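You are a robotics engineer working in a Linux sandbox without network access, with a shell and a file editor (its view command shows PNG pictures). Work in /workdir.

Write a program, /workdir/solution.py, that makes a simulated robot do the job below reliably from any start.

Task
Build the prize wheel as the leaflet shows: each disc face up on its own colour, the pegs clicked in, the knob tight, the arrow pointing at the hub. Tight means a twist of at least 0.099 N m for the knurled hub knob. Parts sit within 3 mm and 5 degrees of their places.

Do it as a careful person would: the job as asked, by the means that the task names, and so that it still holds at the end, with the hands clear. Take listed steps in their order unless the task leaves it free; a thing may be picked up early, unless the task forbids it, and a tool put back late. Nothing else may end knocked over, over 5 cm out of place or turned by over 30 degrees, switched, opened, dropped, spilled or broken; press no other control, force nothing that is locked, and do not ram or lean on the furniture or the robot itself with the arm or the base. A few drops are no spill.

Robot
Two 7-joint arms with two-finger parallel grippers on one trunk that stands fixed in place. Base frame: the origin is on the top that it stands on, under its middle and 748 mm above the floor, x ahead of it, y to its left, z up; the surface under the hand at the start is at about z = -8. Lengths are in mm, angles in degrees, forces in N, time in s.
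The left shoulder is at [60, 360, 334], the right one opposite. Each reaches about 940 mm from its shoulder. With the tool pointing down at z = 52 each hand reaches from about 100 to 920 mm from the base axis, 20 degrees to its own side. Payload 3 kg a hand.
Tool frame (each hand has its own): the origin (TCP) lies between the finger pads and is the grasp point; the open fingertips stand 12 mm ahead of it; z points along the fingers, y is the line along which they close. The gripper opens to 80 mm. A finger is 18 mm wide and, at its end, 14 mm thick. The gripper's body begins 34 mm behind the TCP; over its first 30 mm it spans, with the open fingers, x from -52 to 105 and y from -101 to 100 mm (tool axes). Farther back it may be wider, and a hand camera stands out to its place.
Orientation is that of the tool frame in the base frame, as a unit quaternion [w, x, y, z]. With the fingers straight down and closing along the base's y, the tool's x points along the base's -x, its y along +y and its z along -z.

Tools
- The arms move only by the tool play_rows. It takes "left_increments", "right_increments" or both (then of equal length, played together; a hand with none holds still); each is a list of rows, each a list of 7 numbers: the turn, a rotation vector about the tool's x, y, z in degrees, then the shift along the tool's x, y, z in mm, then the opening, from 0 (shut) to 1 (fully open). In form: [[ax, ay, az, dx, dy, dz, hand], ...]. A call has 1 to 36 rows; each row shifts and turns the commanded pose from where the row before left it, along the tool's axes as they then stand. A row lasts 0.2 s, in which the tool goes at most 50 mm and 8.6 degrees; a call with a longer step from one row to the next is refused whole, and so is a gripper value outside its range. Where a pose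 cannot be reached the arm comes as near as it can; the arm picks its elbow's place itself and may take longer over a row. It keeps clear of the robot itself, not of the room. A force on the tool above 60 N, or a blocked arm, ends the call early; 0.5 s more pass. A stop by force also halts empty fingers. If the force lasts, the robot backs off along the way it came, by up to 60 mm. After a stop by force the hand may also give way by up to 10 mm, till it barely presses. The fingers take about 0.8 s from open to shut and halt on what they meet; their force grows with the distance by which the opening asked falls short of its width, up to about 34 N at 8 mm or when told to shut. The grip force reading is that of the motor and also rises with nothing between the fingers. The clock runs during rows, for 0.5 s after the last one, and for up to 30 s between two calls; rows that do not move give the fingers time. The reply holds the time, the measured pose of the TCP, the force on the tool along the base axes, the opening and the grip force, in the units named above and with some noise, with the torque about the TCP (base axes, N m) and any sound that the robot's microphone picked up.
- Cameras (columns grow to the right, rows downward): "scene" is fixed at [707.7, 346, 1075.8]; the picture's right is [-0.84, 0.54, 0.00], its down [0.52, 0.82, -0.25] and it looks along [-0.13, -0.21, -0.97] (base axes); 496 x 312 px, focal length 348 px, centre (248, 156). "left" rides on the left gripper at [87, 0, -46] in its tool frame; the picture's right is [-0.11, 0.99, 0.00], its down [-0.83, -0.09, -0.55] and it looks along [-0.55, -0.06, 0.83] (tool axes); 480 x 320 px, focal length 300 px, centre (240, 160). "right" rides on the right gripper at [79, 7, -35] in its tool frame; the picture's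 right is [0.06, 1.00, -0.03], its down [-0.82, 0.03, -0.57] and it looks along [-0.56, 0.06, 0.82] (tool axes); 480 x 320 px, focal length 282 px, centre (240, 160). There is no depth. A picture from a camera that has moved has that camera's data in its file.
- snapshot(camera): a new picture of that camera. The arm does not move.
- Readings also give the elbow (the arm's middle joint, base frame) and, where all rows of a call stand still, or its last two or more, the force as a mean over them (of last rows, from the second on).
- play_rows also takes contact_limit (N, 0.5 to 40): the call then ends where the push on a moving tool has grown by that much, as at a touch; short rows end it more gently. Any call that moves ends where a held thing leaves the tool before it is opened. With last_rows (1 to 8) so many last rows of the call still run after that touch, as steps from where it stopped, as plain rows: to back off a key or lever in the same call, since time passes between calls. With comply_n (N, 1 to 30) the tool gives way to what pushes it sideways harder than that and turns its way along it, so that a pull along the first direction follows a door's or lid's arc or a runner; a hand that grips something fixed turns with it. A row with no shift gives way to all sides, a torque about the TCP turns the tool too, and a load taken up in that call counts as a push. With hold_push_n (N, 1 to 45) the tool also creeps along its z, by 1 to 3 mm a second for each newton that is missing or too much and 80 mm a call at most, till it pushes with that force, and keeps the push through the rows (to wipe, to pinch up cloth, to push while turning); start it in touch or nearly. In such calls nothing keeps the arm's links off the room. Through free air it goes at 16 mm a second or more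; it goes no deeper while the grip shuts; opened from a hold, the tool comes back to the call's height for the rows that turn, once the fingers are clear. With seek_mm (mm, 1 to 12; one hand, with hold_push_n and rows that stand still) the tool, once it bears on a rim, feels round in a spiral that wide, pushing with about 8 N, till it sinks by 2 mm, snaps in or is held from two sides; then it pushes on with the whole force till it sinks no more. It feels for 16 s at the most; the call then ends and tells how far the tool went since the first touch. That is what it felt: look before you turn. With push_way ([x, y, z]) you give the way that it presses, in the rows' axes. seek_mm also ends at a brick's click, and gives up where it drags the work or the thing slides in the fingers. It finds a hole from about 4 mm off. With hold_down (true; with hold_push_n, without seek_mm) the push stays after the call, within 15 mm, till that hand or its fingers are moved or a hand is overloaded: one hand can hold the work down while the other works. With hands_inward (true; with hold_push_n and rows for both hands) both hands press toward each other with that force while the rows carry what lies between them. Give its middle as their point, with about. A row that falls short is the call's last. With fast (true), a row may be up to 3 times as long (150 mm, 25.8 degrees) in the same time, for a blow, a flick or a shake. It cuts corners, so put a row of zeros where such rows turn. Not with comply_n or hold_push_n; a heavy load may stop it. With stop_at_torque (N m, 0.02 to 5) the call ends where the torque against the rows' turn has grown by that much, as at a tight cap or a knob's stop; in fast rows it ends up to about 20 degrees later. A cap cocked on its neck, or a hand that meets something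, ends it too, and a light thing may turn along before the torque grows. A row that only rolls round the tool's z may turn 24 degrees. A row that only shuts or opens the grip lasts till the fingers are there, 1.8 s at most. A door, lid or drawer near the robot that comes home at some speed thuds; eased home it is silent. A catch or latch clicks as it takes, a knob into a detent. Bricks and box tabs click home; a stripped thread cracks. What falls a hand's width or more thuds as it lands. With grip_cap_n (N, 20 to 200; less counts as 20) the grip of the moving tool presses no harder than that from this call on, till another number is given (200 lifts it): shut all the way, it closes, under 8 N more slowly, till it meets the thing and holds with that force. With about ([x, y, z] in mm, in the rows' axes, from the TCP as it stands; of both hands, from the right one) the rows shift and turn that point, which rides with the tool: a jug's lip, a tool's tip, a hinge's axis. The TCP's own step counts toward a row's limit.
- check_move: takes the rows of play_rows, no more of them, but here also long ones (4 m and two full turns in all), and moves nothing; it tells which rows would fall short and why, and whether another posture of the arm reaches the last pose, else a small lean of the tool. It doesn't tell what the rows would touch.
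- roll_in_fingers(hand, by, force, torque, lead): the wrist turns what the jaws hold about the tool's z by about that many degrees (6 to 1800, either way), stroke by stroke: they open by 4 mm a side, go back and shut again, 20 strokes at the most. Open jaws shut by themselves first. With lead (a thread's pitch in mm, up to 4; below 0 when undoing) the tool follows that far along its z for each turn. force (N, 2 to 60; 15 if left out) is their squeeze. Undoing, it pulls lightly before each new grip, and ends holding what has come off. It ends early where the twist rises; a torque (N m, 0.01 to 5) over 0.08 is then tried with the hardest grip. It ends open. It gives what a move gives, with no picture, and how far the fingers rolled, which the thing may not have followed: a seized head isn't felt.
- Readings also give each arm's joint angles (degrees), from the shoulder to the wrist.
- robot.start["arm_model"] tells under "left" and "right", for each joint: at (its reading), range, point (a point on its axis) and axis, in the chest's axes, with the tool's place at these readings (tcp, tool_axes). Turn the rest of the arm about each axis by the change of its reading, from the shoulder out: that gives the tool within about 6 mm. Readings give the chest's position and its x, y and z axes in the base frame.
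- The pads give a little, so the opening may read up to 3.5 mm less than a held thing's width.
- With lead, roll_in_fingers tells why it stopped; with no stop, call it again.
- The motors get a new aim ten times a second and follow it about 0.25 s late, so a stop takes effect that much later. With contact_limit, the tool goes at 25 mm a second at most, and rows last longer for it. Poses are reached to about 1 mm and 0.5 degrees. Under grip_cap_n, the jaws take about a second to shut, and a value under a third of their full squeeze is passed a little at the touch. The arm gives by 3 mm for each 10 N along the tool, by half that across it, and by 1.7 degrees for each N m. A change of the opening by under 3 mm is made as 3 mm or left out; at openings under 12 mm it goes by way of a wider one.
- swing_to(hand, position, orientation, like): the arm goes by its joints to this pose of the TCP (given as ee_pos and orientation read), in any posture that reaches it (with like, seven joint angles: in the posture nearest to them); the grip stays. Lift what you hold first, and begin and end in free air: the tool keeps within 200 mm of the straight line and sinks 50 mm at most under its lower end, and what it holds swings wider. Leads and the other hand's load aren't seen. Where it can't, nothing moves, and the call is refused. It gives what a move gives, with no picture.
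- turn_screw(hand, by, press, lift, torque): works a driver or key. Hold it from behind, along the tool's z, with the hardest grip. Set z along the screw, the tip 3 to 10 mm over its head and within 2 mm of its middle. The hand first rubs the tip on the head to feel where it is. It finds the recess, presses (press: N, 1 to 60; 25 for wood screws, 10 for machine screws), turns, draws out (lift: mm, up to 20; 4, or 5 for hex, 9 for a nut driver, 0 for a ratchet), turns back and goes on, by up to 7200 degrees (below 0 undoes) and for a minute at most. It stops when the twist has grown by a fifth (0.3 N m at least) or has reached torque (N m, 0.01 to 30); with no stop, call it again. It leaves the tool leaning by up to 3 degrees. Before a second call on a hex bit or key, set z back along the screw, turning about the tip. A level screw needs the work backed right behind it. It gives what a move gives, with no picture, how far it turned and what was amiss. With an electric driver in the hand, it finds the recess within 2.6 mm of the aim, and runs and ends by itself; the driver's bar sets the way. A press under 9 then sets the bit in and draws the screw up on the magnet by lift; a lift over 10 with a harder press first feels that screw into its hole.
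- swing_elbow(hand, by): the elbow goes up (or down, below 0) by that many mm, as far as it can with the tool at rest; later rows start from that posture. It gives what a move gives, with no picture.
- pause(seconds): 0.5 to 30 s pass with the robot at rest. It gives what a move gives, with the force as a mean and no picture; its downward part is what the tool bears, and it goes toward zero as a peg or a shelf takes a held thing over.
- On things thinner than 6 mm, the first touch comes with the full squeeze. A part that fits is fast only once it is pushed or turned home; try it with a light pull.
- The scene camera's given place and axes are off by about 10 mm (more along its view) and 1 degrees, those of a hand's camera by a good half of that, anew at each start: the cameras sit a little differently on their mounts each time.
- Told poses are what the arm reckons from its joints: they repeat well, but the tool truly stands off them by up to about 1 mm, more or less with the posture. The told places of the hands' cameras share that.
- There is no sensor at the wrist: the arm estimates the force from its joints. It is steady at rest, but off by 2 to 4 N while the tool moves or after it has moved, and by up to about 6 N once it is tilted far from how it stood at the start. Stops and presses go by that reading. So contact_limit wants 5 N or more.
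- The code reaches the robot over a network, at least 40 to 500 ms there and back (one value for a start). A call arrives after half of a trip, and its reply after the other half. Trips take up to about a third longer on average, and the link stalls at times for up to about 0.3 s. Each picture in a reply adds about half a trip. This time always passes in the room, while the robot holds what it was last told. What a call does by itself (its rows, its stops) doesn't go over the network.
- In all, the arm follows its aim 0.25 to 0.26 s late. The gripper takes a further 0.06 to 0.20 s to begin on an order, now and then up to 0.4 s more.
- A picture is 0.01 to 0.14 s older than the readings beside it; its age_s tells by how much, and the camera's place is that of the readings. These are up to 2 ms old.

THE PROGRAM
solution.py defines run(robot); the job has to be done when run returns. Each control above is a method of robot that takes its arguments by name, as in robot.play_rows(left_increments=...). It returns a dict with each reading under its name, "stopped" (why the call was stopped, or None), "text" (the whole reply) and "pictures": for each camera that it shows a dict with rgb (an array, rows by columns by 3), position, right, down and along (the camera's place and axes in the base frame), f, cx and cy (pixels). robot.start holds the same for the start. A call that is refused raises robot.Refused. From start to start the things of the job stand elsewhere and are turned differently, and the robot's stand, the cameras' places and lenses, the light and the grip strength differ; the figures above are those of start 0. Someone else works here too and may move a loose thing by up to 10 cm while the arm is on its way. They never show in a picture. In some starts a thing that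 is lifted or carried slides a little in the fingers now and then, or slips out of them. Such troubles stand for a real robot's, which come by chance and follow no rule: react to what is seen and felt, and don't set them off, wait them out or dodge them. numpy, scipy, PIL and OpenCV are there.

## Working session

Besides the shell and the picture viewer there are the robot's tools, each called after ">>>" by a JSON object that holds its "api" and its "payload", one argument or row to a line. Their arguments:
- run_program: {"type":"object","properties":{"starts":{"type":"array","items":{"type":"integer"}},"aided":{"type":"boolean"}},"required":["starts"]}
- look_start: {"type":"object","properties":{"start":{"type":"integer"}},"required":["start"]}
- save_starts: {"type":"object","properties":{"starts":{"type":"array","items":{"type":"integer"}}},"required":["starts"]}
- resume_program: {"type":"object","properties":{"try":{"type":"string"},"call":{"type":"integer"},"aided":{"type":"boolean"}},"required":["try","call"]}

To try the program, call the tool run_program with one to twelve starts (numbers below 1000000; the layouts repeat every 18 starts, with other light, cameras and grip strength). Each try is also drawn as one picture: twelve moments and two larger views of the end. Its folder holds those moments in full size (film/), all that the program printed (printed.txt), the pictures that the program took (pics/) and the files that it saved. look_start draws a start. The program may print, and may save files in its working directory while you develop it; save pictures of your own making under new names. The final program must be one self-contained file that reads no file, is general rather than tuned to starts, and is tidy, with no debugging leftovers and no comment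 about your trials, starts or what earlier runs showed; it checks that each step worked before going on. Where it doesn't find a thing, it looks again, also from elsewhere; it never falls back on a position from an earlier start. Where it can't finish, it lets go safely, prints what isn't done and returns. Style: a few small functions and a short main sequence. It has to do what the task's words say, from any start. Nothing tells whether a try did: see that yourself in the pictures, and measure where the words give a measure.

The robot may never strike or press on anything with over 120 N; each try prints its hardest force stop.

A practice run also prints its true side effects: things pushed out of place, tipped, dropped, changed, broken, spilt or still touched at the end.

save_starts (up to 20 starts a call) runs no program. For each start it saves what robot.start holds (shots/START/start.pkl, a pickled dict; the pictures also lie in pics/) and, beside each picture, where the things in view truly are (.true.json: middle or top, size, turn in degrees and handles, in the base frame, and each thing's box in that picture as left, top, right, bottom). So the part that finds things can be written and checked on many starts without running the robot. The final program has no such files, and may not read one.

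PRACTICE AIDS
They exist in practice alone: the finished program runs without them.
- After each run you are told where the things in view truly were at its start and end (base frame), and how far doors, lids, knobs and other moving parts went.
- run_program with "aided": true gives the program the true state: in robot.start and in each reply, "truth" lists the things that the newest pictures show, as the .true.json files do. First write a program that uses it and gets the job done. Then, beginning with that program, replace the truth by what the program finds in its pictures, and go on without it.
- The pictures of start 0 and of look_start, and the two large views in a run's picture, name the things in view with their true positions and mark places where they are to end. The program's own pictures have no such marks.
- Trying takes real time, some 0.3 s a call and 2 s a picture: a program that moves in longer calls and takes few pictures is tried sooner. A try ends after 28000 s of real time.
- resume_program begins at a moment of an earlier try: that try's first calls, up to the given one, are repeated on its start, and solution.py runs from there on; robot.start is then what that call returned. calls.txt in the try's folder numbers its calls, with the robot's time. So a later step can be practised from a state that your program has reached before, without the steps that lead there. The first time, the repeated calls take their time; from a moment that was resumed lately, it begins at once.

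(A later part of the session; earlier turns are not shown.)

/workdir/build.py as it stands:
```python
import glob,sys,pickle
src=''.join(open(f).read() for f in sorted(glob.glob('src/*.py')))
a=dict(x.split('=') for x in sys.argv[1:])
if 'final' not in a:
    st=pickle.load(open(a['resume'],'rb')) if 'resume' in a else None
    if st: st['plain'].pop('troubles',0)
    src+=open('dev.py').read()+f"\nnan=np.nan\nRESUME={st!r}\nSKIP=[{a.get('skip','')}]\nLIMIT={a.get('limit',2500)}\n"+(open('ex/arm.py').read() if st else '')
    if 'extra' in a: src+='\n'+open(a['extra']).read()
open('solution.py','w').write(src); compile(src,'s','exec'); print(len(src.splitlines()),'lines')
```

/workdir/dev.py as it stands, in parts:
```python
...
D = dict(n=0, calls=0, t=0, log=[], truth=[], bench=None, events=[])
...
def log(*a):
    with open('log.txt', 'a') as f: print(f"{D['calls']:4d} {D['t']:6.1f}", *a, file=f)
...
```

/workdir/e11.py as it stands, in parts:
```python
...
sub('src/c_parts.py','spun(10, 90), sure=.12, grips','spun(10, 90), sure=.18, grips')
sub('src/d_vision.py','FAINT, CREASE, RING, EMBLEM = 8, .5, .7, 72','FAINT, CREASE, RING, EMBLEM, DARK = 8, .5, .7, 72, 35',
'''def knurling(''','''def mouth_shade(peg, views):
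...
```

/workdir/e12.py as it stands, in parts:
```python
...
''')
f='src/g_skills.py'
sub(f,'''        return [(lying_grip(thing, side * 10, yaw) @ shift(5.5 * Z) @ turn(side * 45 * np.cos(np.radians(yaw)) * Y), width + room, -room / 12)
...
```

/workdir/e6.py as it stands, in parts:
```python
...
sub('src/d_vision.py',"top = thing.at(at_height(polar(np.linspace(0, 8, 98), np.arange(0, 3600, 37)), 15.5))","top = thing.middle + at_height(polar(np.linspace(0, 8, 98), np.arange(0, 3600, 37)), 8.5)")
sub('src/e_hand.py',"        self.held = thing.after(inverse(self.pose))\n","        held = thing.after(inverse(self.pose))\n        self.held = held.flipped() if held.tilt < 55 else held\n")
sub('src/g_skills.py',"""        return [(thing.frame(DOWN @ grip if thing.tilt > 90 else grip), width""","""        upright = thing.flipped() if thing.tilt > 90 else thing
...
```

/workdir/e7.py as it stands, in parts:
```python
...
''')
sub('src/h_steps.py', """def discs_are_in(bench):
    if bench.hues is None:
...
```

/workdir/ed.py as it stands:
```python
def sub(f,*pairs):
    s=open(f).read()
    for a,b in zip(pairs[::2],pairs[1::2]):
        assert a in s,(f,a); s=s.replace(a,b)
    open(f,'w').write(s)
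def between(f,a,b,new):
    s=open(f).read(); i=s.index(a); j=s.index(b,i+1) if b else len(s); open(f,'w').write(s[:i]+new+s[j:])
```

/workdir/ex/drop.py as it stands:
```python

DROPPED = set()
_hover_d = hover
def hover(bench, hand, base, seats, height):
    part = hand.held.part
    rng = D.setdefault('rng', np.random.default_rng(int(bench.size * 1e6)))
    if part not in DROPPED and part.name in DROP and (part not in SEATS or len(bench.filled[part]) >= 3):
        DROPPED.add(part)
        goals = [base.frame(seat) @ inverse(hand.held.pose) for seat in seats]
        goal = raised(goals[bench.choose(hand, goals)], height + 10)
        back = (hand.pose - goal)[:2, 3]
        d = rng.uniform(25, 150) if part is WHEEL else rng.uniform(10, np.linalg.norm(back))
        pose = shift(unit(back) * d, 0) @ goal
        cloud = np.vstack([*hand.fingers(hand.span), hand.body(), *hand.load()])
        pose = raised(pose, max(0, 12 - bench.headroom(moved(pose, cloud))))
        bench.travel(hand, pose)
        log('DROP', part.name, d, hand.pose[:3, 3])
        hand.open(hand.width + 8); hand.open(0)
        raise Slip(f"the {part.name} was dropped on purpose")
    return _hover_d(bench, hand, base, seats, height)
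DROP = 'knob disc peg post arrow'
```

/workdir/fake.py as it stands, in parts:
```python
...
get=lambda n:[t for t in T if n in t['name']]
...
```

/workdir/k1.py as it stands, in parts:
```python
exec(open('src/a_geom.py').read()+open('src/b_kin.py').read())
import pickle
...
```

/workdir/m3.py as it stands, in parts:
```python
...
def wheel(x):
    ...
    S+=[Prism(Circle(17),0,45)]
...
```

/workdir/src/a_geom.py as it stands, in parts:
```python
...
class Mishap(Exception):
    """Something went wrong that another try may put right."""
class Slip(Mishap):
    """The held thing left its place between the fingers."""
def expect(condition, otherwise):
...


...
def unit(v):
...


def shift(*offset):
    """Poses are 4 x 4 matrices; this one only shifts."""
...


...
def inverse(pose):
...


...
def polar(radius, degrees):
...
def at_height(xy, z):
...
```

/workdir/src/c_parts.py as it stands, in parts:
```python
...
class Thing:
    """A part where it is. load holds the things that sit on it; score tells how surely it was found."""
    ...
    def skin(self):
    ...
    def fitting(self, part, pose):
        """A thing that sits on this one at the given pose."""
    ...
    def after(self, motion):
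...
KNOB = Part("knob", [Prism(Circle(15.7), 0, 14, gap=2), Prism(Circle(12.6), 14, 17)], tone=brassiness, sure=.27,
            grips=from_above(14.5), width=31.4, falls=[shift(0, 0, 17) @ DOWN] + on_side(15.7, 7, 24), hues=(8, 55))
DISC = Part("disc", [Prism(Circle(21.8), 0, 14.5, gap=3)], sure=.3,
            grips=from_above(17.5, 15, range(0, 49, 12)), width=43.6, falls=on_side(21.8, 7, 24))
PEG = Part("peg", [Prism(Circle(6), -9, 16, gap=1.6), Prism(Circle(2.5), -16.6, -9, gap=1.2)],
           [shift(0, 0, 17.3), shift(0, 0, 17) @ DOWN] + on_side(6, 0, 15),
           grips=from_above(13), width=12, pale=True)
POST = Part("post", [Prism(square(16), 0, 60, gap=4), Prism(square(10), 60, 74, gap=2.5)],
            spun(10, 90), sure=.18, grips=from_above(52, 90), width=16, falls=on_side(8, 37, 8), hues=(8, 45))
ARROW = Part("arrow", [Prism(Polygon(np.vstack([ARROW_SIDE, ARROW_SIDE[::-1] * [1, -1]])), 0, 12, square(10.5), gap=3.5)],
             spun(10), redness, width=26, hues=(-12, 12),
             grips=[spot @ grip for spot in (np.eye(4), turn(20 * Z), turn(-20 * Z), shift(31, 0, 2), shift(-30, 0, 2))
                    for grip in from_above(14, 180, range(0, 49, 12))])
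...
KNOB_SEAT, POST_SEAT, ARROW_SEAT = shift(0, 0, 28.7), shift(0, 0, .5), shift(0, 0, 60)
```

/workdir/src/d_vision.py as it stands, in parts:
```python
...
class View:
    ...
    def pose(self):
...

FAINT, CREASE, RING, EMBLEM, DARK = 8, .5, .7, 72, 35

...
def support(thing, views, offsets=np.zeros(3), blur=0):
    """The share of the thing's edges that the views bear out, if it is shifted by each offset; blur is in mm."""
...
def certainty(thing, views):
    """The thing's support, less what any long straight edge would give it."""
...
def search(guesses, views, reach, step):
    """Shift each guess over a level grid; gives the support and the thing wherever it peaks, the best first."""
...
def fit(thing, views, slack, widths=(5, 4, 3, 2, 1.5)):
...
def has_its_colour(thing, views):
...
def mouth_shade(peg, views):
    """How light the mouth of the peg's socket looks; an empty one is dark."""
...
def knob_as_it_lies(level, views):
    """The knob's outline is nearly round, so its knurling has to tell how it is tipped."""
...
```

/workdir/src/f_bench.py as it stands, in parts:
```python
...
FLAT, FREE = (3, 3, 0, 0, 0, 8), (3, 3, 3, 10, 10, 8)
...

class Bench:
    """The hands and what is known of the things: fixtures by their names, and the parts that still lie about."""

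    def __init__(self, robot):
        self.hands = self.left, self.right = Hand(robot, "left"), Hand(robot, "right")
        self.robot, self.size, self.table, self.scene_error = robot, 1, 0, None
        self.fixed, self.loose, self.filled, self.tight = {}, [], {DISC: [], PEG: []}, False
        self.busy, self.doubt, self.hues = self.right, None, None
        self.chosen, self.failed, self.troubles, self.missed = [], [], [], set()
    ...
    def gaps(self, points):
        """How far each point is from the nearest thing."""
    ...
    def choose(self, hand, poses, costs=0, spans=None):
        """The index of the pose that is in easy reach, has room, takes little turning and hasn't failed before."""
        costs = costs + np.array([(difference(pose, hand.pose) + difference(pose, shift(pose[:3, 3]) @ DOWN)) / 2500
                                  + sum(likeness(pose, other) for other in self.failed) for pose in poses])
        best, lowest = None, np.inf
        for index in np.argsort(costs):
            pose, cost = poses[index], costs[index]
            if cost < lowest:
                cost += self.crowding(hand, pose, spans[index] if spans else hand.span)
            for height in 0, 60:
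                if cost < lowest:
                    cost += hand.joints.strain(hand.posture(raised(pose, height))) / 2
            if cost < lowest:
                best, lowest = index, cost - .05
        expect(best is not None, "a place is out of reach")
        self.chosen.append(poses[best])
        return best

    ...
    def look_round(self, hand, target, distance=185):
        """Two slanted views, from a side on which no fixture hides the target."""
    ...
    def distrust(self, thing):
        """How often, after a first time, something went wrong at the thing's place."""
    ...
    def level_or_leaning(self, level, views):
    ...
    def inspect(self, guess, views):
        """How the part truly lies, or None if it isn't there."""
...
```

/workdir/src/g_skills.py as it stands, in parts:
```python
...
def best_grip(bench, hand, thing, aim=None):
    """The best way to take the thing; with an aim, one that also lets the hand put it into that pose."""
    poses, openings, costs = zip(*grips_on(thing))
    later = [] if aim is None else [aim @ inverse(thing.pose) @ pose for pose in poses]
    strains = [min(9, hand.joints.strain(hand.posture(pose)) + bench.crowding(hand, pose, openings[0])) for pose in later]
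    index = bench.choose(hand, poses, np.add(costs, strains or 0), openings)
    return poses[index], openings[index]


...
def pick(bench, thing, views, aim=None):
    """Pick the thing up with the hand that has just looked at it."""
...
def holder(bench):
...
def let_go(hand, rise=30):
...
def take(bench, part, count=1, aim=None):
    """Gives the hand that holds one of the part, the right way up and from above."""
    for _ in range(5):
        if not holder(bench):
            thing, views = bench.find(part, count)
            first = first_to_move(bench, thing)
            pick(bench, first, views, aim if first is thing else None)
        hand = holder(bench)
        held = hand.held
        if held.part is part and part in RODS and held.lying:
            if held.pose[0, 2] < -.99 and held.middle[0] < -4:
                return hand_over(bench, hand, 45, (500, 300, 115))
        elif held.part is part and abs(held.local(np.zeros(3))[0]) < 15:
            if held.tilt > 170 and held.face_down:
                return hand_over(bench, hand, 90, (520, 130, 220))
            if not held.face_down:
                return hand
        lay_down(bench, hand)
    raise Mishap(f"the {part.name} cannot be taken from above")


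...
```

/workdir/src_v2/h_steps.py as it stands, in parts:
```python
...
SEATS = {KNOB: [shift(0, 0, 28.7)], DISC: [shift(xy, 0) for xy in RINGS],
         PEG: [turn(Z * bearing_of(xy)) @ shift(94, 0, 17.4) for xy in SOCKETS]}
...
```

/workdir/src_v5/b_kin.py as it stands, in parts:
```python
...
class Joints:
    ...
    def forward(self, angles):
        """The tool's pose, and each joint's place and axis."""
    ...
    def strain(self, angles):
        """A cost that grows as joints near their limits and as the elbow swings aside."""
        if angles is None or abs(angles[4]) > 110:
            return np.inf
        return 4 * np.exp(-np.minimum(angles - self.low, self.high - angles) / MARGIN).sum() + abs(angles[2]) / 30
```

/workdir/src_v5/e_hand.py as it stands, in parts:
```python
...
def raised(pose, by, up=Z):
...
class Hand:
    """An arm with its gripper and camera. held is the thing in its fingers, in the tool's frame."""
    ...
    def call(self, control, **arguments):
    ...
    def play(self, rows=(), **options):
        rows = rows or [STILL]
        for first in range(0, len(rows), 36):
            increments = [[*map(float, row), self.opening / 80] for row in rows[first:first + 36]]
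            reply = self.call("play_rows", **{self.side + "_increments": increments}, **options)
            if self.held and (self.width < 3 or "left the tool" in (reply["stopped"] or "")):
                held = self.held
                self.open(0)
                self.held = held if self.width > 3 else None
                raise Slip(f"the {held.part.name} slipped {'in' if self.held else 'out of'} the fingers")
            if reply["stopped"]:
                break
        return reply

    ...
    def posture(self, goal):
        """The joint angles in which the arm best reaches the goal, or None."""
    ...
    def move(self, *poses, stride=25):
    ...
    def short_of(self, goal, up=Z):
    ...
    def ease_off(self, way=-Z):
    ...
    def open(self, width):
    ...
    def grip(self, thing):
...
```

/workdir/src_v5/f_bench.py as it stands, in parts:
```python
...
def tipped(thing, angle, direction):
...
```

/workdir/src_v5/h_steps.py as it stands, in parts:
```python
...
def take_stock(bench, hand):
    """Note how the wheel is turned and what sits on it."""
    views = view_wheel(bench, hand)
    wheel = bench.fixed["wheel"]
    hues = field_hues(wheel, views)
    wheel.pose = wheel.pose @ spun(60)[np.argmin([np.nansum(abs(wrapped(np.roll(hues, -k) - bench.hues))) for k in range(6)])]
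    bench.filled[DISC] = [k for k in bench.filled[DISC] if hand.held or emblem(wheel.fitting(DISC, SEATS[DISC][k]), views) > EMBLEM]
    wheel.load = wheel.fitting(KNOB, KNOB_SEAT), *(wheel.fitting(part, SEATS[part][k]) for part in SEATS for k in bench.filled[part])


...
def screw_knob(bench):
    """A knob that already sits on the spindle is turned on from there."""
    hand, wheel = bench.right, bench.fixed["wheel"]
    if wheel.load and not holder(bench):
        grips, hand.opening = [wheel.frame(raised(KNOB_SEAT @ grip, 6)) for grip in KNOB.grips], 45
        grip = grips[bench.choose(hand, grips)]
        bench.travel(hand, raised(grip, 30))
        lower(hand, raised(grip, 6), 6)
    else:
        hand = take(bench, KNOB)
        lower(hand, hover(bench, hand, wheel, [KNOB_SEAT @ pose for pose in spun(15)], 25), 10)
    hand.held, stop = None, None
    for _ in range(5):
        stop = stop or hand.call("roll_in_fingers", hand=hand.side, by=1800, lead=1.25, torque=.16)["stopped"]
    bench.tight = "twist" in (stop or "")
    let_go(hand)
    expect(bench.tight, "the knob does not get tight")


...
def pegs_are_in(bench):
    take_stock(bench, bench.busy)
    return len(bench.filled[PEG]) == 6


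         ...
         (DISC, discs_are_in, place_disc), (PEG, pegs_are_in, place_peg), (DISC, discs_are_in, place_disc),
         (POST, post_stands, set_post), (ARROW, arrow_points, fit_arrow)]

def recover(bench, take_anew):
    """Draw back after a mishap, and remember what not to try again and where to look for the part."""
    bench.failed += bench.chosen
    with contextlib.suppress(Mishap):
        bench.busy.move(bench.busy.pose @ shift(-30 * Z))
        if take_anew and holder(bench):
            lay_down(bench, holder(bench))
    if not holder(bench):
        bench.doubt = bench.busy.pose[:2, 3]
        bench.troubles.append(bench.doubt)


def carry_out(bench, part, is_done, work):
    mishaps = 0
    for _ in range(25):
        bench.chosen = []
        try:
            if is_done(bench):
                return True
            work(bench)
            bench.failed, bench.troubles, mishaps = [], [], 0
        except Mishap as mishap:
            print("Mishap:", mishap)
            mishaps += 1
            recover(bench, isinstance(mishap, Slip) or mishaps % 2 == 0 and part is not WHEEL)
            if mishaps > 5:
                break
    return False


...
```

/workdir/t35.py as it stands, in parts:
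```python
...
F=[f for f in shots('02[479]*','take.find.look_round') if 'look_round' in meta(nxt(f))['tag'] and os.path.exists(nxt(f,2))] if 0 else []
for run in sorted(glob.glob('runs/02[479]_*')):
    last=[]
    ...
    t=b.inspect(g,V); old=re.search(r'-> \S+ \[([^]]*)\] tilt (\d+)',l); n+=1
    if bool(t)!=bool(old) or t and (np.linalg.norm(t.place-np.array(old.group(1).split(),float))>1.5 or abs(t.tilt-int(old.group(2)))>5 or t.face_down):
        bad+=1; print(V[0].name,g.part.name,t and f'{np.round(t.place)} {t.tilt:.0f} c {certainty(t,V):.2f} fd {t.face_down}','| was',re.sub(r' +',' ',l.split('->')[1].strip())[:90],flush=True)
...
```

View /tmp/m.png

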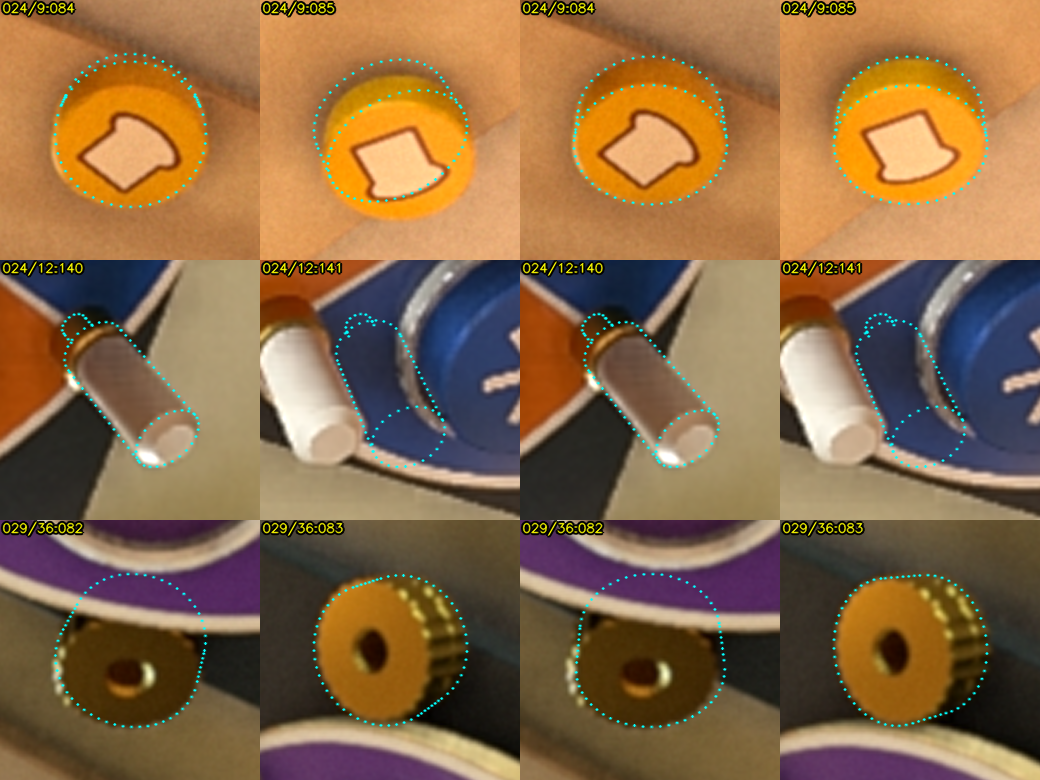

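```bash
cd /workdir && cat > e13.py <<'E'
from ed import *
f='src/f_bench.py'
between(f,'    def level_or_leaning(','    def inspect(','''    def level_or_leaning(self, level, views):
        def merit(thing):
            return support(thing, views) / (1 + np.clip(-self.gaps(thing.skin).min() - 1, 0, 5) / 10)

        if level.part is KNOB:
            return knob_as_it_lies(level, views)
        guesses = [level.tipped(angles).after(shift(0, 0, height)) for height in (-5, 0, 5)
                   for angle in (12, 24, 36) for angles in polar(angle, np.arange(0, 360, 720 / angle))]
        starts = [level] + [guess for _, guess in search(guesses, views, 8, 2)[:8]]
        leaning = max((fit(start, views, FREE) for start in starts), key=merit)
        differs = abs(np.sort(leaning.skin[:, 2]) - np.sort(level.skin[:, 2])).max() > 3.5
        return leaning if differs and merit(leaning) > 1.1 * merit(level) else level

''')
E
./py e13.py; sed -i 's/^    if bool(t)!=bool(old)/    if t and min(support(t,[v]) for v in V)<.6*support(t,V): print("ONE",V[0].name,t.part.name,[round(float(support(t,[v])),2) for v in V],re.sub(r" +"," ",l.split("->")[1].strip())[-55:])\n&/' t35.py; sed -i "s/glob.glob('runs\/02\[479\]_\*')):/glob.glob('runs\/02[479]_*')+glob.glob('runs\/032_*')):/" t35.py; (./py t35.py 0 > /tmp/a0 & ./py t35.py 1 > /tmp/a1; wait); sort /tmp/a0 /tmp/a1 | sed 's/  */ /g' | grep -v "^029.*knob" | cut -c1-150
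```

```text
024/12:129 peg None | was peg [268.6 -20.2 12.9] tilt 0 ERR [-118.4 -18.2 -37.1] true tilt 0 rim pe c 0.22
024/12:140 peg [529. -34. 57.] 4 c 0.24 fd False | was None
024/7:137 peg [659. 166. 9.] 112 c 0.33 fd False | was peg [658.3 162.9 7.7] tilt 102 ERR [ 0.3 -2.1 -2.3] true tilt 112 rim pe c 0.24
027/21:065 disc [563. 451. 9.] 0 c 0.43 fd False | was disc [563.3 450.6 7.4] tilt 6 ERR [ 0.5 1.3 -0.6] true tilt 0 yellow c 0.53
027/23:200 peg None | was peg [549.8 84.1 43.7] tilt 0 ERR [-0.2 0.1 -0.3] true tilt 0 rim pe c 0.39
027/26:129 peg [682. 303. 14.] 90 c 0.23 fd False | was peg [682.9 303.6 13.2] tilt 96 ERR [ 76.9 186.6 -42.8] true tilt 0 rim pe c 0.27
027/29:090 disc [354. 434. 5.] 35 c 0.48 fd False | was disc [355.3 437.2 5.7] tilt 29 ERR [1.1 1.8 1.6] true tilt 35 orange c 0.38
027/34:198 peg None | was peg [564.1 -3.3 53.1] tilt 0 ERR [ 0.1 0.7 -0.9] true tilt 1 rim pe c 0.41
027/34:212 peg None | was peg [494.8 149.9 53.1] tilt 0 ERR [-0.2 -0.1 -0.9] true tilt 2 rim pe c 0.30
029/41:124 disc [559. 190. 11.] 90 c 0.45 fd True | was disc [562.4 196.2 2.5] tilt 22 ERR [-0. 0.1 -2. ] true tilt 90 red pr c 0.32
032/37:039 knob [ 674. -144. -7.] 5 c 0.32 fd False | was knob [ 677. -141.6 -7.1] tilt 30 c 0.48
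032/37:047 knob [ 675. -143. -6.] 4 c 0.26 fd False | was knob [ 674.6 -144.2 -6.9] tilt 9 c 0.37
032/37:055 knob [631. -57. 7.] 80 c 0.49 fd True | was knob [631. -57.2 7.8] tilt 83 c 0.46
032/37:063 knob [632. -57. 7.] 80 c 0.51 fd True | was knob [631.2 -57.2 8. ] tilt 83 c 0.48
032/37:071 knob [632. -57. 6.] 80 c 0.53 fd True | was knob [636. -43.4 9.6] tilt 100 c 0.49
032/37:074 knob [ 625. -145. -7.] 3 c 0.34 fd False | was knob [ 626.6 -142.5 -6.4] tilt 24 c 0.45
032/38:047 knob [ 635. -124. 13.] 119 c 0.54 fd True | was knob [ 635.6 -116.9 4.8] tilt 26 c 0.40
032/38:110 disc [525. 75. 46.] 35 c 0.41 fd False | was None
032/38:140 disc [526. 75. 46.] 34 c 0.45 fd False | was None
032/38:167 disc [527. 73. 46.] 40 c 0.45 fd False | was None
032/40:090 disc [465. 198. -6.] 0 c 0.48 fd True | was disc [465.3 198.4 -6. ] tilt 0 ERR [ 0.3 -0.6 -0.2] true tilt 180 green c 0.48
032/40:228 peg [390. 17. 66.] 145 c 0.20 fd True | was None
032/40:290 post [481. 16. 44.] 78 c 0.33 fd False | was None
032/40:305 post [483. 18. 47.] 83 c 0.24 fd False | was None
032/40:333 post None | was post [552.9 497.7 -6. ] tilt 78 ERR [143.1 461.1 -50.7] true tilt 78 pointe c 0.15
032/40:347 post [475. 552. 18.] 88 c 0.18 fd False | was None
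032/40:371 post [438. 126. 53.] 90 c 0.19 fd False | was post [437.6 123.9 43.1] tilt 90 ERR [11.3 59.6 -9.9] true tilt 78 pointe c 0.14
032/43:047 knob [491. -2. 40.] 10 c 0.39 fd False | was knob [492. -1. 40.1] tilt 17 c 0.41
032/43:057 knob [492. -3. 40.] 11 c 0.35 fd False | was knob [491.8 0.9 40.5] tilt 25 c 0.39
032/45:091 disc [553. 212. -8.] 0 c 0.53 fd True | was disc [553.1 211.6 -7.5] tilt 0 ERR [ 0.1 -0.4 -0.4] true tilt 180 purple c 0.53
032/45:094 disc [441. 279. 4.] 0 c 0.56 fd True | was disc [440.8 279.1 4. ] tilt 0 ERR [-0.2 0.1 0.1] true tilt 180 purple c 0.56
032/45:235 post None | was post [455.4 456.4 7.9] tilt 90 ERR [-33.2 687.1 -31.2] true tilt 0 pointe c 0.12
032/45:245 post [291. 588. -1.] 91 c 0.18 fd False | was None
032/45:251 post None | was post [389.6 377.4 -5.4] tilt 80 ERR [-142.3 635.6 -38.6] true tilt 0 pointe c 0.15
032/48:054 knob [ 480. -131. 5.] 83 c 0.28 fd True | was knob [ 469. -143.8 10.5] tilt 98 c 0.46
032/48:062 knob [ 469. -145. 11.] 90 c 0.43 fd True | was knob [ 468.5 -145. 10.7] tilt 90 c 0.43
032/48:070 knob [ 480. -129. 1.] 81 c 0.32 fd True | was knob [ 467.4 -144.5 10.7] tilt 90 c 0.40
032/48:078 knob [ 479. -132. 5.] 82 c 0.30 fd True | was knob [ 468.4 -144.2 10.5] tilt 97 c 0.46
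032/48:088 knob [ 480. -133. 4.] 81 c 0.31 fd True | was knob [ 478.5 -137. 1.5] tilt 36 c 0.40
330 24
332 29
ONE 024/7:105 peg [0.21, 0.47] ] tilt 90 ERR [-0.6 0.8 0.1] true tilt 90 rim pe c 0.31
ONE 024/9:158 arrow [0.52, 0.1] -6.7] tilt 0 ERR [0.8 0.2 1. ] true tilt 0 arrow c 0.29
ONE 027/34:174 peg [0.29, 0.13] ilt 0 ERR [ 12.3 -14.1 -23. ] true tilt 1 rim pe c 0.21
ONE 029/39:094 knob [0.21, 0.47] knob [548.1 8.3 15. ] tilt 19 c 0.37
ONE 029/44:074 knob [0.41, 0.01] knob [561.2 1.9 34.1] tilt 30 c 0.43
ONE 032/40:228 peg [0.09, 0.39] None
ONE 032/40:305 post [0.46, 0.17] None
ONE 032/45:204 post [0.09, 0.2] tilt 0 ERR [-82.3 322.7 5.4] true tilt 0 pointe c 0.19
ONE 032/48:054 knob [-0.09, 0.61] knob [ 469. -143.8 10.5] tilt 98 c 0.46
ONE 032/48:070 knob [0.03, 0.53] knob [ 467.4 -144.5 10.7] tilt 90 c 0.40
ONE 032/48:078 knob [0.02, 0.57] knob [ 468.4 -144.2 10.5] tilt 97 c 0.46
ONE 032/48:088 knob [-0.01, 0.59] knob [ 478.5 -137. 1.5] tilt 36 c 0.40
```

```bash
cd /workdir && cat > e14.py <<'E'
from ed import *
sub('src/d_vision.py','FAINT, CREASE, RING, EMBLEM, DARK = 8, .5, .7, 72, 35','FAINT, CREASE, RING, EMBLEM, DARK, LIGHT = 8, .5, .7, 72, 22, 35')
sub('src/e_hand.py','''        self.open(0)
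        expect(self.width > 4, f"the fingers shut without the {thing.part.name}")
''','''        opening = self.opening
        self.open(0)
        if self.width < .73 * thing.size * min(thing.part.width, np.ptp(thing.part.skin[:, 2])):
            self.open(opening)
            raise Mishap(f"the fingers shut without the {thing.part.name}")
''')
f='src/h_steps.py'
sub(f,'''    """Note how the wheel is turned and what sits on it."""''','''    """Note how the wheel is turned and what sits on it; gives the views."""''',
'''    wheel.load = wheel.fitting(KNOB, KNOB_SEAT), *(wheel.fitting(part, SEATS[part][k]) for part in SEATS for k in bench.filled[part])
''','''    bench.filled[PEG] = [k for k in bench.filled[PEG] if not mouth_shade(wheel.fitting(PEG, SEATS[PEG][k]), views) < DARK]
    wheel.load = wheel.fitting(KNOB, KNOB_SEAT), *(wheel.fitting(part, SEATS[part][k]) for part in SEATS for k in bench.filled[part])
    return views
''',
'''    """A knob that already sits on the spindle is turned on from there."""''',
'''    """A knob that already sits on the spindle is turned on from there; one that doesn't catch the thread is taken off again."""''',
'''    for _ in range(5):
        stop = stop or hand.call("roll_in_fingers", hand=hand.side, by=1800, lead=1.25, torque=.16)["stopped"]
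    bench.tight = "twist" in (stop or "")
    let_go(hand)
''','''    for by, lead in [(1800, 1.25)] * 3 + [(-720, -1.25)]:
        stop = stop or hand.call("roll_in_fingers", hand=hand.side, by=by, lead=lead, torque=.16)["stopped"]
    bench.tight = "twist" in (stop or "")
    if 10 < hand.width < KNOB.width * bench.size + 3:
        hand.grip(Thing(KNOB, hand.pose @ inverse(KNOB.grips[0]), bench.size))
        raise Slip("the knob does not catch the thread")
    let_go(hand)
''',
'''    take_stock(bench, bench.busy)
    return len(bench.filled[PEG]) == 6
''','''    """A peg that stands in a socket without having clicked is taken out again."""
    views = take_stock(bench, bench.busy)
    for peg in [bench.fixed["wheel"].fitting(PEG, SEATS[PEG][k]) for k in range(6) if k not in bench.filled[PEG]]:
        if mouth_shade(peg, views) > LIGHT and not holder(bench) and not bench.distrust(peg):
            closer = bench.look_round(bench.busy, peg.place)
            peg = bench.level_or_leaning(fit(peg.after(shift(4 * Z)), closer, (1, 1, 3)), closer)
            if certainty(peg, closer) > PEG.sure:
                pick(bench, peg, closer)
    return len(bench.filled[PEG]) == 6
''',
'''         (POST, post_stands, set_post), (ARROW, arrow_points, fit_arrow)]''','''         (POST, post_stands, set_post), (ARROW, arrow_points, fit_arrow), (DISC, discs_are_in, place_disc), (PEG, pegs_are_in, place_peg)]''',
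'''        bench.doubt = bench.busy.pose[:2, 3]
        bench.troubles.append(bench.doubt)
''','''        bench.troubles.append(bench.busy.pose[:2, 3])
        bench.doubt = bench.troubles[-1] if bench.doubt is None else bench.doubt
''','if mishaps > 5:','if mishaps > 7:')
sub('src/f_bench.py','''                    cost += hand.joints.strain(hand.posture(raised(pose, height))) / 2
''','''                    cost += reach_cost(hand, raised(pose, height)) / 2
''','''class Bench:''','''def reach_cost(hand, pose):
    """The strain on the joints, and how much the wrist would crowd the leaflet's top edge."""
    angles = hand.posture(pose)
    if angles is None:
        return np.inf
    wrist = hand.joints.forward(angles)[1][5]
    return hand.joints.strain(angles) + max(0, 140 - np.linalg.norm(wrist - np.clip(wrist, (0, -200, 0), (170, 290, 260)))) / 5


class Bench:''')
sub('src/b_kin.py','if angles is None or abs(angles[4]) > 110:','if abs(angles[4]) > 110:')
sub('src/g_skills.py','hand.joints.strain(hand.posture(pose))','reach_cost(hand, pose)')
E
./py e14.py; grep -n "roll_in_fingers" -A14 fake.py | head -50; grep -h "screw_knob 0.*twist" runs/027*/log.txt | cut -c1-130 | head -4; cat smoke.sh; sed -n 1,40p fake.py | cut -c1-220
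```

```text
84:    def roll_in_fingers(s,hand,**k): return s.reply(hand,stopped='the twist rose')
85-    def pause(s,**k): return dict(s.reply('left'),**s.reply('right'))
86-    def swing_to(s,hand,position,orientation,like): s.h[hand].angles=np.array(like); s.h[hand].pose[:3,3]=position; return s.reply(hand)
87-    def snapshot(s,camera):
88-        p=st['pictures'][camera]; C=camera_pose(p) if camera=='scene' else s.h[camera].pose@s.h[camera].mount
89-        return dict(pictures={camera:dict(p,rgb=render(C,p),position=C[:3,3],right=C[:3,0],down=C[:3,1],along=C[:3,2])})
90-if 'fold' in OPT:
91-    tb=traceback.format_exc
92-run(R()); _print('cpu',round(time.process_time()),[(t.part.name[:2],*np.round(t.place-stand.place).astype(int).tolist()) for t in W if t.part.width])
  99  336.8    r screw_knob 0 [498.2, 108.8, 75.1] F [-0.8, -1.6, -0.1] w 45.6 q [ 11 106 -10  38 -14] {'stopped': 'the twist at t
  97  284.7    r screw_knob 0 [497.4, 36.7, 79.2] F [1.2, -1.5, 0.0] w 50.6 q [  2 118  -1  32  26] {'stopped': 'the twist at the 
 100  312.1    r screw_knob 0 [463.2, 70.6, 68.4] F [-0.6, -1.4, -0.9] w 45.3 q [ 12 117 -11  33  -7] {'stopped': 'the twist at th
 117  340.4    r screw_knob 0 [528.4, 54.9, 82.4] F [-0.6, 0.2, -0.8] w 51.0 q [ -6 110   6  37  64] {'stopped': 'the twist at the
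#!/bin/bash
cd /workdir; timeout 570 ./py fake.py $1 > /tmp/a.txt 2>&1 &
timeout 570 ./py fake.py $2 > /tmp/b.txt 2>&1; wait; for f in a b; do uniq -c /tmp/$f.txt | tail -n 14 | cut -c4-400; done
# crude offline world for smoke tests: ./py fake.py layout [slip=part:n] [flip=1]
import pickle,glob,os,time,sys
import on
LAY=int(sys.argv[1]); OPT=dict(x.split('=') for x in sys.argv[2:]); T=on.starts()[LAY]; TB=on.TABLE[LAY%18]
st=on.START; src=open('solution.py').read(); d=f'/tmp/dry{LAY}'; os.system(f'rm -rf {d}; mkdir {d}'); os.chdir(d)
exec(compile(src,'/workdir/solution.py','exec'))
get=lambda n:[t for t in T if n in t['name']]
s=get('stand')[0]['size'][0]/240; W=[]; COL=dict(red=(190,30,25),orange=(225,105,30),yellow=(220,175,30),green=(30,120,55),blue=(45,70,150),purple=(100,50,130))
def add(part,xy,z,yaw,col,pre=np.eye(4)):
    t=Thing(part,shift(xy[0],xy[1],z)@turn(Z*yaw)@pre,s); t.col=col; W.append(t); return t
x=get('stand')[0]; stand=add(STAND,x['centre'],TB+18*s,x['yaw'],(50,48,42)); mort=stand.fitting(MORTISE,shift(CORNER,0)@turn(225*Z)); mort.col=(190,140,50); W.append(mort)
x=get('six-col')[0]; wheel=add(WHEEL,x['centre'],TB+20.2*s,x['yaw'],(170,120,60)); add(BOARD,(x['centre'][0]+45,x['centre'][1]),TB,0,(205,150,85)); add(BOARD,(545,350),TB,0,(205,150,85))
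c=np.array(x['centre'][:2]); add(BEARING,c+(170,70),TB+12.2*s,0,(215,195,160)); add(KNOB,c+(175,-10),TB+12.2*s,0,(170,115,20)); add(POST,c+(165,-75),TB+12.2*s,20,(160,110,55))
lev=lambda xy:TB+12.2*s*(abs(xy[0]-545)<160*s and abs(xy[1]-350)<120*s)
for x in get('disc'): add(DISC,x['centre'],lev(x['centre']),0,COL[x['name'].split()[0]],shift(0,0,14.5*s)@DOWN if 'flip' in OPT and 'blue' in x['name'] else np.eye(4))
for i in range(6): add(PEG,(585+50*(i%3),285+100*(i//3)),TB+12.2*s+(17.3 if i<4 else 6)*s,70*i,(215,195,160),turn(90*Y*(i>3)))
x=get('arrow')[0]; add(ARROW,x['centre'],lev(x['centre']),x['yaw'],(200,35,25))
up=stand.fitting(Part('x',[Prism(Circle(6),13,48,gap=2),Prism(Circle(3.7),48,57)]),np.eye(4)); up.col=(170,165,150); W.append(up)
def render(C,p):
    im=np.zeros((640,960,3),np.uint8); im[:]=(150,150,110); eye=C[:3,3]; Ci=inverse(C)
    def poly(P,col):
        q=moved(Ci,P)
        if q[:,2].max()<5: return
        if q[:,2].min()<5:
            o=[]
            for a,b in zip(q,np.roll(q,-1,0)):
                if a[2]>=5:o.append(a)
                if (a[2]>=5)!=(b[2]>=5): o.append(a+(b-a)*(5-a[2])/(b[2]-a[2]))
            q=np.array(o)
        cv2.fillPoly(im,[(((q[:,:2]/q[:,2:]*p['f']+[p['cx'],p['cy']])*2-.5)*8).astype(np.int32)],[int(c) for c in col],cv2.LINE_8,3)
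    rim=lambda o:o.points if isinstance(o,Polygon) else o.rim(max(1,o.radius/6))[0]
    for t in sorted(W,key=lambda t:(t.part is not BOARD,t.part is not STAND,t.at(t.part.skin)[:,2].min())):
        e=t.local(eye); prisms=sorted(t.part.prisms,key=lambda q:q.top*(1 if e[2]>0 else -1))
        for k,q in enumerate(prisms):
            col=np.array(t.col,float); xy=rim(q.outline)
            if t.part is WHEEL and k: col=np.array((35,30,25) if q.top>20 else (190,140,50) if q.top>5 else (235,220,200),float)
            if t.part is STAND and k: col=np.array((170,165,150.))
            for a,b in zip(xy,np.roll(xy,-1,0)):
                n=unit(np.array([b[1]-a[1],a[0]-b[0]]))
                if n@(e[:2]-a)>0 and q.top-q.foot>.1: poly(t.at([(*a,q.foot),(*b,q.foot),(*b,q.top),(*a,q.top)]),col*(.78+.12*n[0]))
```

```bash
cd /workdir && cat > e15.py <<'E'
from ed import *
sub('src/h_steps.py','''    for by, lead in [(1800, 1.25)] * 3 + [(-720, -1.25)]:
        stop = stop or hand.call("roll_in_fingers", hand=hand.side, by=by, lead=lead, torque=.16)["stopped"]
    bench.tight = "twist" in (stop or "")
    if 10 < hand.width < KNOB.width * bench.size + 3:
        hand.grip(Thing(KNOB, hand.pose @ inverse(KNOB.grips[0]), bench.size))
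        raise Slip("the knob does not catch the thread")
''','''    for _ in range(3):
        stop = stop or hand.call("roll_in_fingers", hand=hand.side, by=1800, lead=1.25, torque=.16)["stopped"]
    bench.tight = "twist" in (stop or "")
    if not stop:
        hand.call("roll_in_fingers", hand=hand.side, by=-720, lead=-1.25)
        if hand.width < KNOB.width * bench.size + 3:
            hand.grip(Thing(KNOB, hand.pose @ inverse(KNOB.grips[0]), bench.size))
            raise Slip("the knob does not catch the thread")
''')
E
./py e15.py; cat > ex/faults.py <<'E'

# faults on purpose: a peg left unclicked, a knob set on off centre
_click = Hand.click
def click(hand):
    b = D['bench']
    if len(b.filled[PEG]) == 1 and not D.get('unclicked'):
        D['unclicked'] = 1; start = hand.pose
        way = unit(at_height((hand.joints.points[1] - hand.pose[:3, 3])[:2] / 3000, -1))
        while hand.force[2] < 17 and 'snap' not in hand.heard and hand.short_of(start) > -9: hand.move(raised(hand.pose, 3, way))
        hand.ease_off(way); let_go(hand, 40); log('FAULT unclicked', hand.heard)
        raise Mishap('left unclicked on purpose')
    _click(hand)
Hand.click = click
_hover_f = hover
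def hover(bench, hand, base, seats, height):
    goal = _hover_f(bench, hand, base, seats, height)
    if hand.held.part is KNOB and not D.get('cocked') and int(bench.size * 1e5) % 2:
        D['cocked'] = 1; log('FAULT cocked'); return shift(0, 3.5, 0) @ goal
    return goal
E
cat ex/drop.py ex/faults.py > ex/stress.py; python3 build.py; ./smoke.sh "9 flip=1" "10 slip=bearing,wheel,post,disc,knob"
```

```text
1715 lines
   2 Mishap: the peg is no longer where it was
   1 Mishap: the fingers shut without the peg
   1 Mishap: the peg is no longer where it was
   1 Mishap: the fingers shut without the peg
   2 Mishap: the peg is no longer where it was
   1 Mishap: the fingers shut without the peg
   1 Not done: peg, disc, post, arrow, disc, peg
   1 end 579.4 calls 429 pics 140
   1 cpu 108 [('wh', 0, 0, 20), ('be', 0, 0, 1), ('kn', 0, 0, 47), ('po', 90, -326, -5), ('di', 4, 60, 20), ('di', -54, -26, 20), ('di', -4, -60, 20), ('di', -50, 34, 20), ('di', 50, -34, 20), ('di', 54, 26, 20), ('pe', 60, 222, 11), ('pe', 110, 222, 11), ('pe', 160, 222, 11), ('pe', 60, 322, 11), ('pe', 110, 322, 0), ('pe', 160, 322, 0), ('ar', -265, 285, -17)]
   1 Mishap: the bearing slipped out of the fingers
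   1 Mishap: the wheel slipped out of the fingers
   1 Mishap: the knob slipped out of the fingers
   1 Mishap: the disc slipped out of the fingers
   1 Mishap: the peg is no longer where it was
   9 Mishap: the fingers shut without the peg
   1 Mishap: the peg is no longer where it was
   2 Mishap: the fingers shut without the peg
   2 Mishap: the peg is no longer where it was
   3 Mishap: the fingers shut without the peg
   1 Mishap: the peg is no longer where it was
   1 Not done: peg, disc, post, arrow, disc, peg
   1 end 1367.8000000001173 calls 1018 pics 320
   1 cpu 393 [('wh', 0, 0, 20), ('be', 0, 0, 1), ('kn', 0, 0, 47), ('po', 163, -360, -5), ('di', -15, 58, 20), ('di', -43, -43, 20), ('di', 16, -58, 20), ('di', -58, 16, 20), ('di', 59, -16, 20), ('di', 43, 43, 20), ('pe', -23, -85, 36), ('pe', 62, -62, 36), ('pe', 85, 23, 36), ('pe', -86, -23, 36), ('pe', -63, 62, 36), ('pe', 22, 85, 36), ('ar', 90, 386, -5)]
```

```bash
cd /workdir && sed -n 41,50p fake.py | cut -c1-250; cat > e16.py <<'E'
from ed import *
sub('src/h_steps.py','if certainty(peg, closer) > PEG.sure:','if certainty(peg, closer) > PEG.sure and has_its_colour(peg, closer):')
E
./py e16.py
```

```text
            z=q.top if e[2]>q.top else q.foot
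            if q.foot<e[2]<q.top: continue
            if q.hole and t.part is WHEEL: h=rim(q.hole); poly(t.at(at_height(np.vstack([xy,xy[:1],h[:1],h[::-1]]),z)),col)
            else:
                poly(t.at(at_height(xy,z)),col)
                if q.hole: poly(t.at(at_height(rim(q.hole),z)),col*.4)
            if t.part is WHEEL and not k:
                for i,cc in enumerate(COL.values()): poly(t.at(at_height(np.vstack([(0,0),polar(104,60*i+np.arange(-30,31,5))]),0)),cc)
            if t.part is DISC and z: poly(t.at(at_height(Circle(10).rim(6)[0],z)),(240,225,200))
    im=cv2.resize(im,(480,320),interpolation=cv2.INTER_AREA); return np.clip(im+np.random.randn(*im.shape)*2,0,255).astype(np.uint8)
```

```bash
cd /workdir && sed -i 's/^            if t.part is DISC and z: poly/            if t.part is WHEEL and q.top==8.4: poly(t.at(at_height(Circle(3.6,q.outline.centre).rim(2)[0],z)),(20,12,4))\n&/' fake.py && python3 build.py && ./smoke.sh "9 flip=1" "10 slip=post,peg,knob"; python3 build.py limit=2800 extra=ex/stress.py
```

```text
1715 lines
   1 end 760.2000000000306 calls 575 pics 152
   1 cpu 121 [('wh', 0, 0, 20), ('be', 0, 0, 1), ('kn', 0, 0, 47), ('po', -57, 117, 0), ('di', 4, 60, 20), ('di', -54, -26, 20), ('di', -4, -60, 20), ('di', -50, 34, 20), ('di', 50, -34, 20), ('di', 54, 26, 20), ('pe', 87, -6, 36), ('pe', 38, -79, 36), ('pe', 49, 73, 36), ('pe', -50, -73, 36), ('pe', -88, 6, 36), ('pe', -39, 79, 36), ('ar', -57, 117, 57)]
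   1 Mishap: the knob slipped out of the fingers
   1 Mishap: the peg slipped out of the fingers
   1 Mishap: the post slipped out of the fingers
   1 end 835.4000000000434 calls 633 pics 172
   1 cpu 158 [('wh', 0, 0, 20), ('be', 0, 0, 1), ('kn', 0, 0, 47), ('po', -93, 93, 0), ('di', -43, -43, 20), ('di', 58, -16, 20), ('di', 43, 43, 20), ('di', 16, -58, 20), ('di', -16, 58, 20), ('di', -58, 16, 20), ('pe', -23, -85, 36), ('pe', 23, 85, 36), ('pe', 85, 23, 36), ('pe', 62, -63, 36), ('pe', -86, -24, 36), ('pe', -63, 62, 36), ('ar', -92, 93, 57)]
1756 lines
```

```bash
cd /workdir && ls && wc -l src/*.py && tail -30 solution.py && ls runs | tail -12
```

```text
build.py
chk.py
crop.py
dev.py
e1.py
e10.py
e11.py
e12.py
e13.py
e14.py
e15.py
e16.py
e2.py
e3.py
e4.py
e5.py
e6.py
e7.py
e8.py
e9.py
ed.py
ex
fake.py
fix0l.pkl
fix0r.pkl
k1.py
key.sh
lg.sh
m1.py
m2.py
m3.py
m4.py
meas.py
mont.py
off.py
on.py
par.sh
pics
py
raw.py
runs
sh.py
shots
smoke.sh
solution.py
src
src_v1
src_v2
src_v3
src_v4
src_v5
start0
t1.py
t2.py
t3.py
t30.py
t31.py
t32.py
t33.py
t34.py
t35.py
t36.py
t37.py
t38.py
t39.py
t4.py
t40.py
t41.py
t42.py
t43.py
t44.py
t45.py
t46.py
t47.py
t48.py
t49.py
t5.py
t50.py
t6.py
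t7.py
t8.py
t9.py
u1.py
u2.py
v
  168 src/a_geom.py
   47 src/b_kin.py
  184 src/c_parts.py
  282 src/d_vision.py
  186 src/e_hand.py
  223 src/f_bench.py
  195 src/g_skills.py
  329 src/h_steps.py
 1614 total
        back = (hand.pose - goal)[:2, 3]
        d = rng.uniform(25, 150) if part is WHEEL else rng.uniform(10, np.linalg.norm(back))
        pose = shift(unit(back) * d, 0) @ goal
        cloud = np.vstack([*hand.fingers(hand.span), hand.body(), *hand.load()])
        pose = raised(pose, max(0, 12 - bench.headroom(moved(pose, cloud))))
        bench.travel(hand, pose)
        log('DROP', part.name, d, hand.pose[:3, 3])
        hand.open(hand.width + 8); hand.open(0)
        raise Slip(f"the {part.name} was dropped on purpose")
    return _hover_d(bench, hand, base, seats, height)
DROP = 'knob disc peg post arrow'

# faults on purpose: a peg left unclicked, a knob set on off centre
_click = Hand.click
def click(hand):
    b = D['bench']
    if len(b.filled[PEG]) == 1 and not D.get('unclicked'):
        D['unclicked'] = 1; start = hand.pose
        way = unit(at_height((hand.joints.points[1] - hand.pose[:3, 3])[:2] / 3000, -1))
        while hand.force[2] < 17 and 'snap' not in hand.heard and hand.short_of(start) > -9: hand.move(raised(hand.pose, 3, way))
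        hand.ease_off(way); let_go(hand, 40); log('FAULT unclicked', hand.heard)
        raise Mishap('left unclicked on purpose')
    _click(hand)
Hand.click = click
_hover_f = hover
def hover(bench, hand, base, seats, height):
    goal = _hover_f(bench, hand, base, seats, height)
    if hand.held.part is KNOB and not D.get('cocked') and int(bench.size * 1e5) % 2:
        D['cocked'] = 1; log('FAULT cocked'); return shift(0, 3.5, 0) @ goal
    return goal
029_start41
029_start44
030_start36
031_start36
032_start37
032_start38
032_start40
032_start42
032_start43
032_start45
032_start47
032_start48
```

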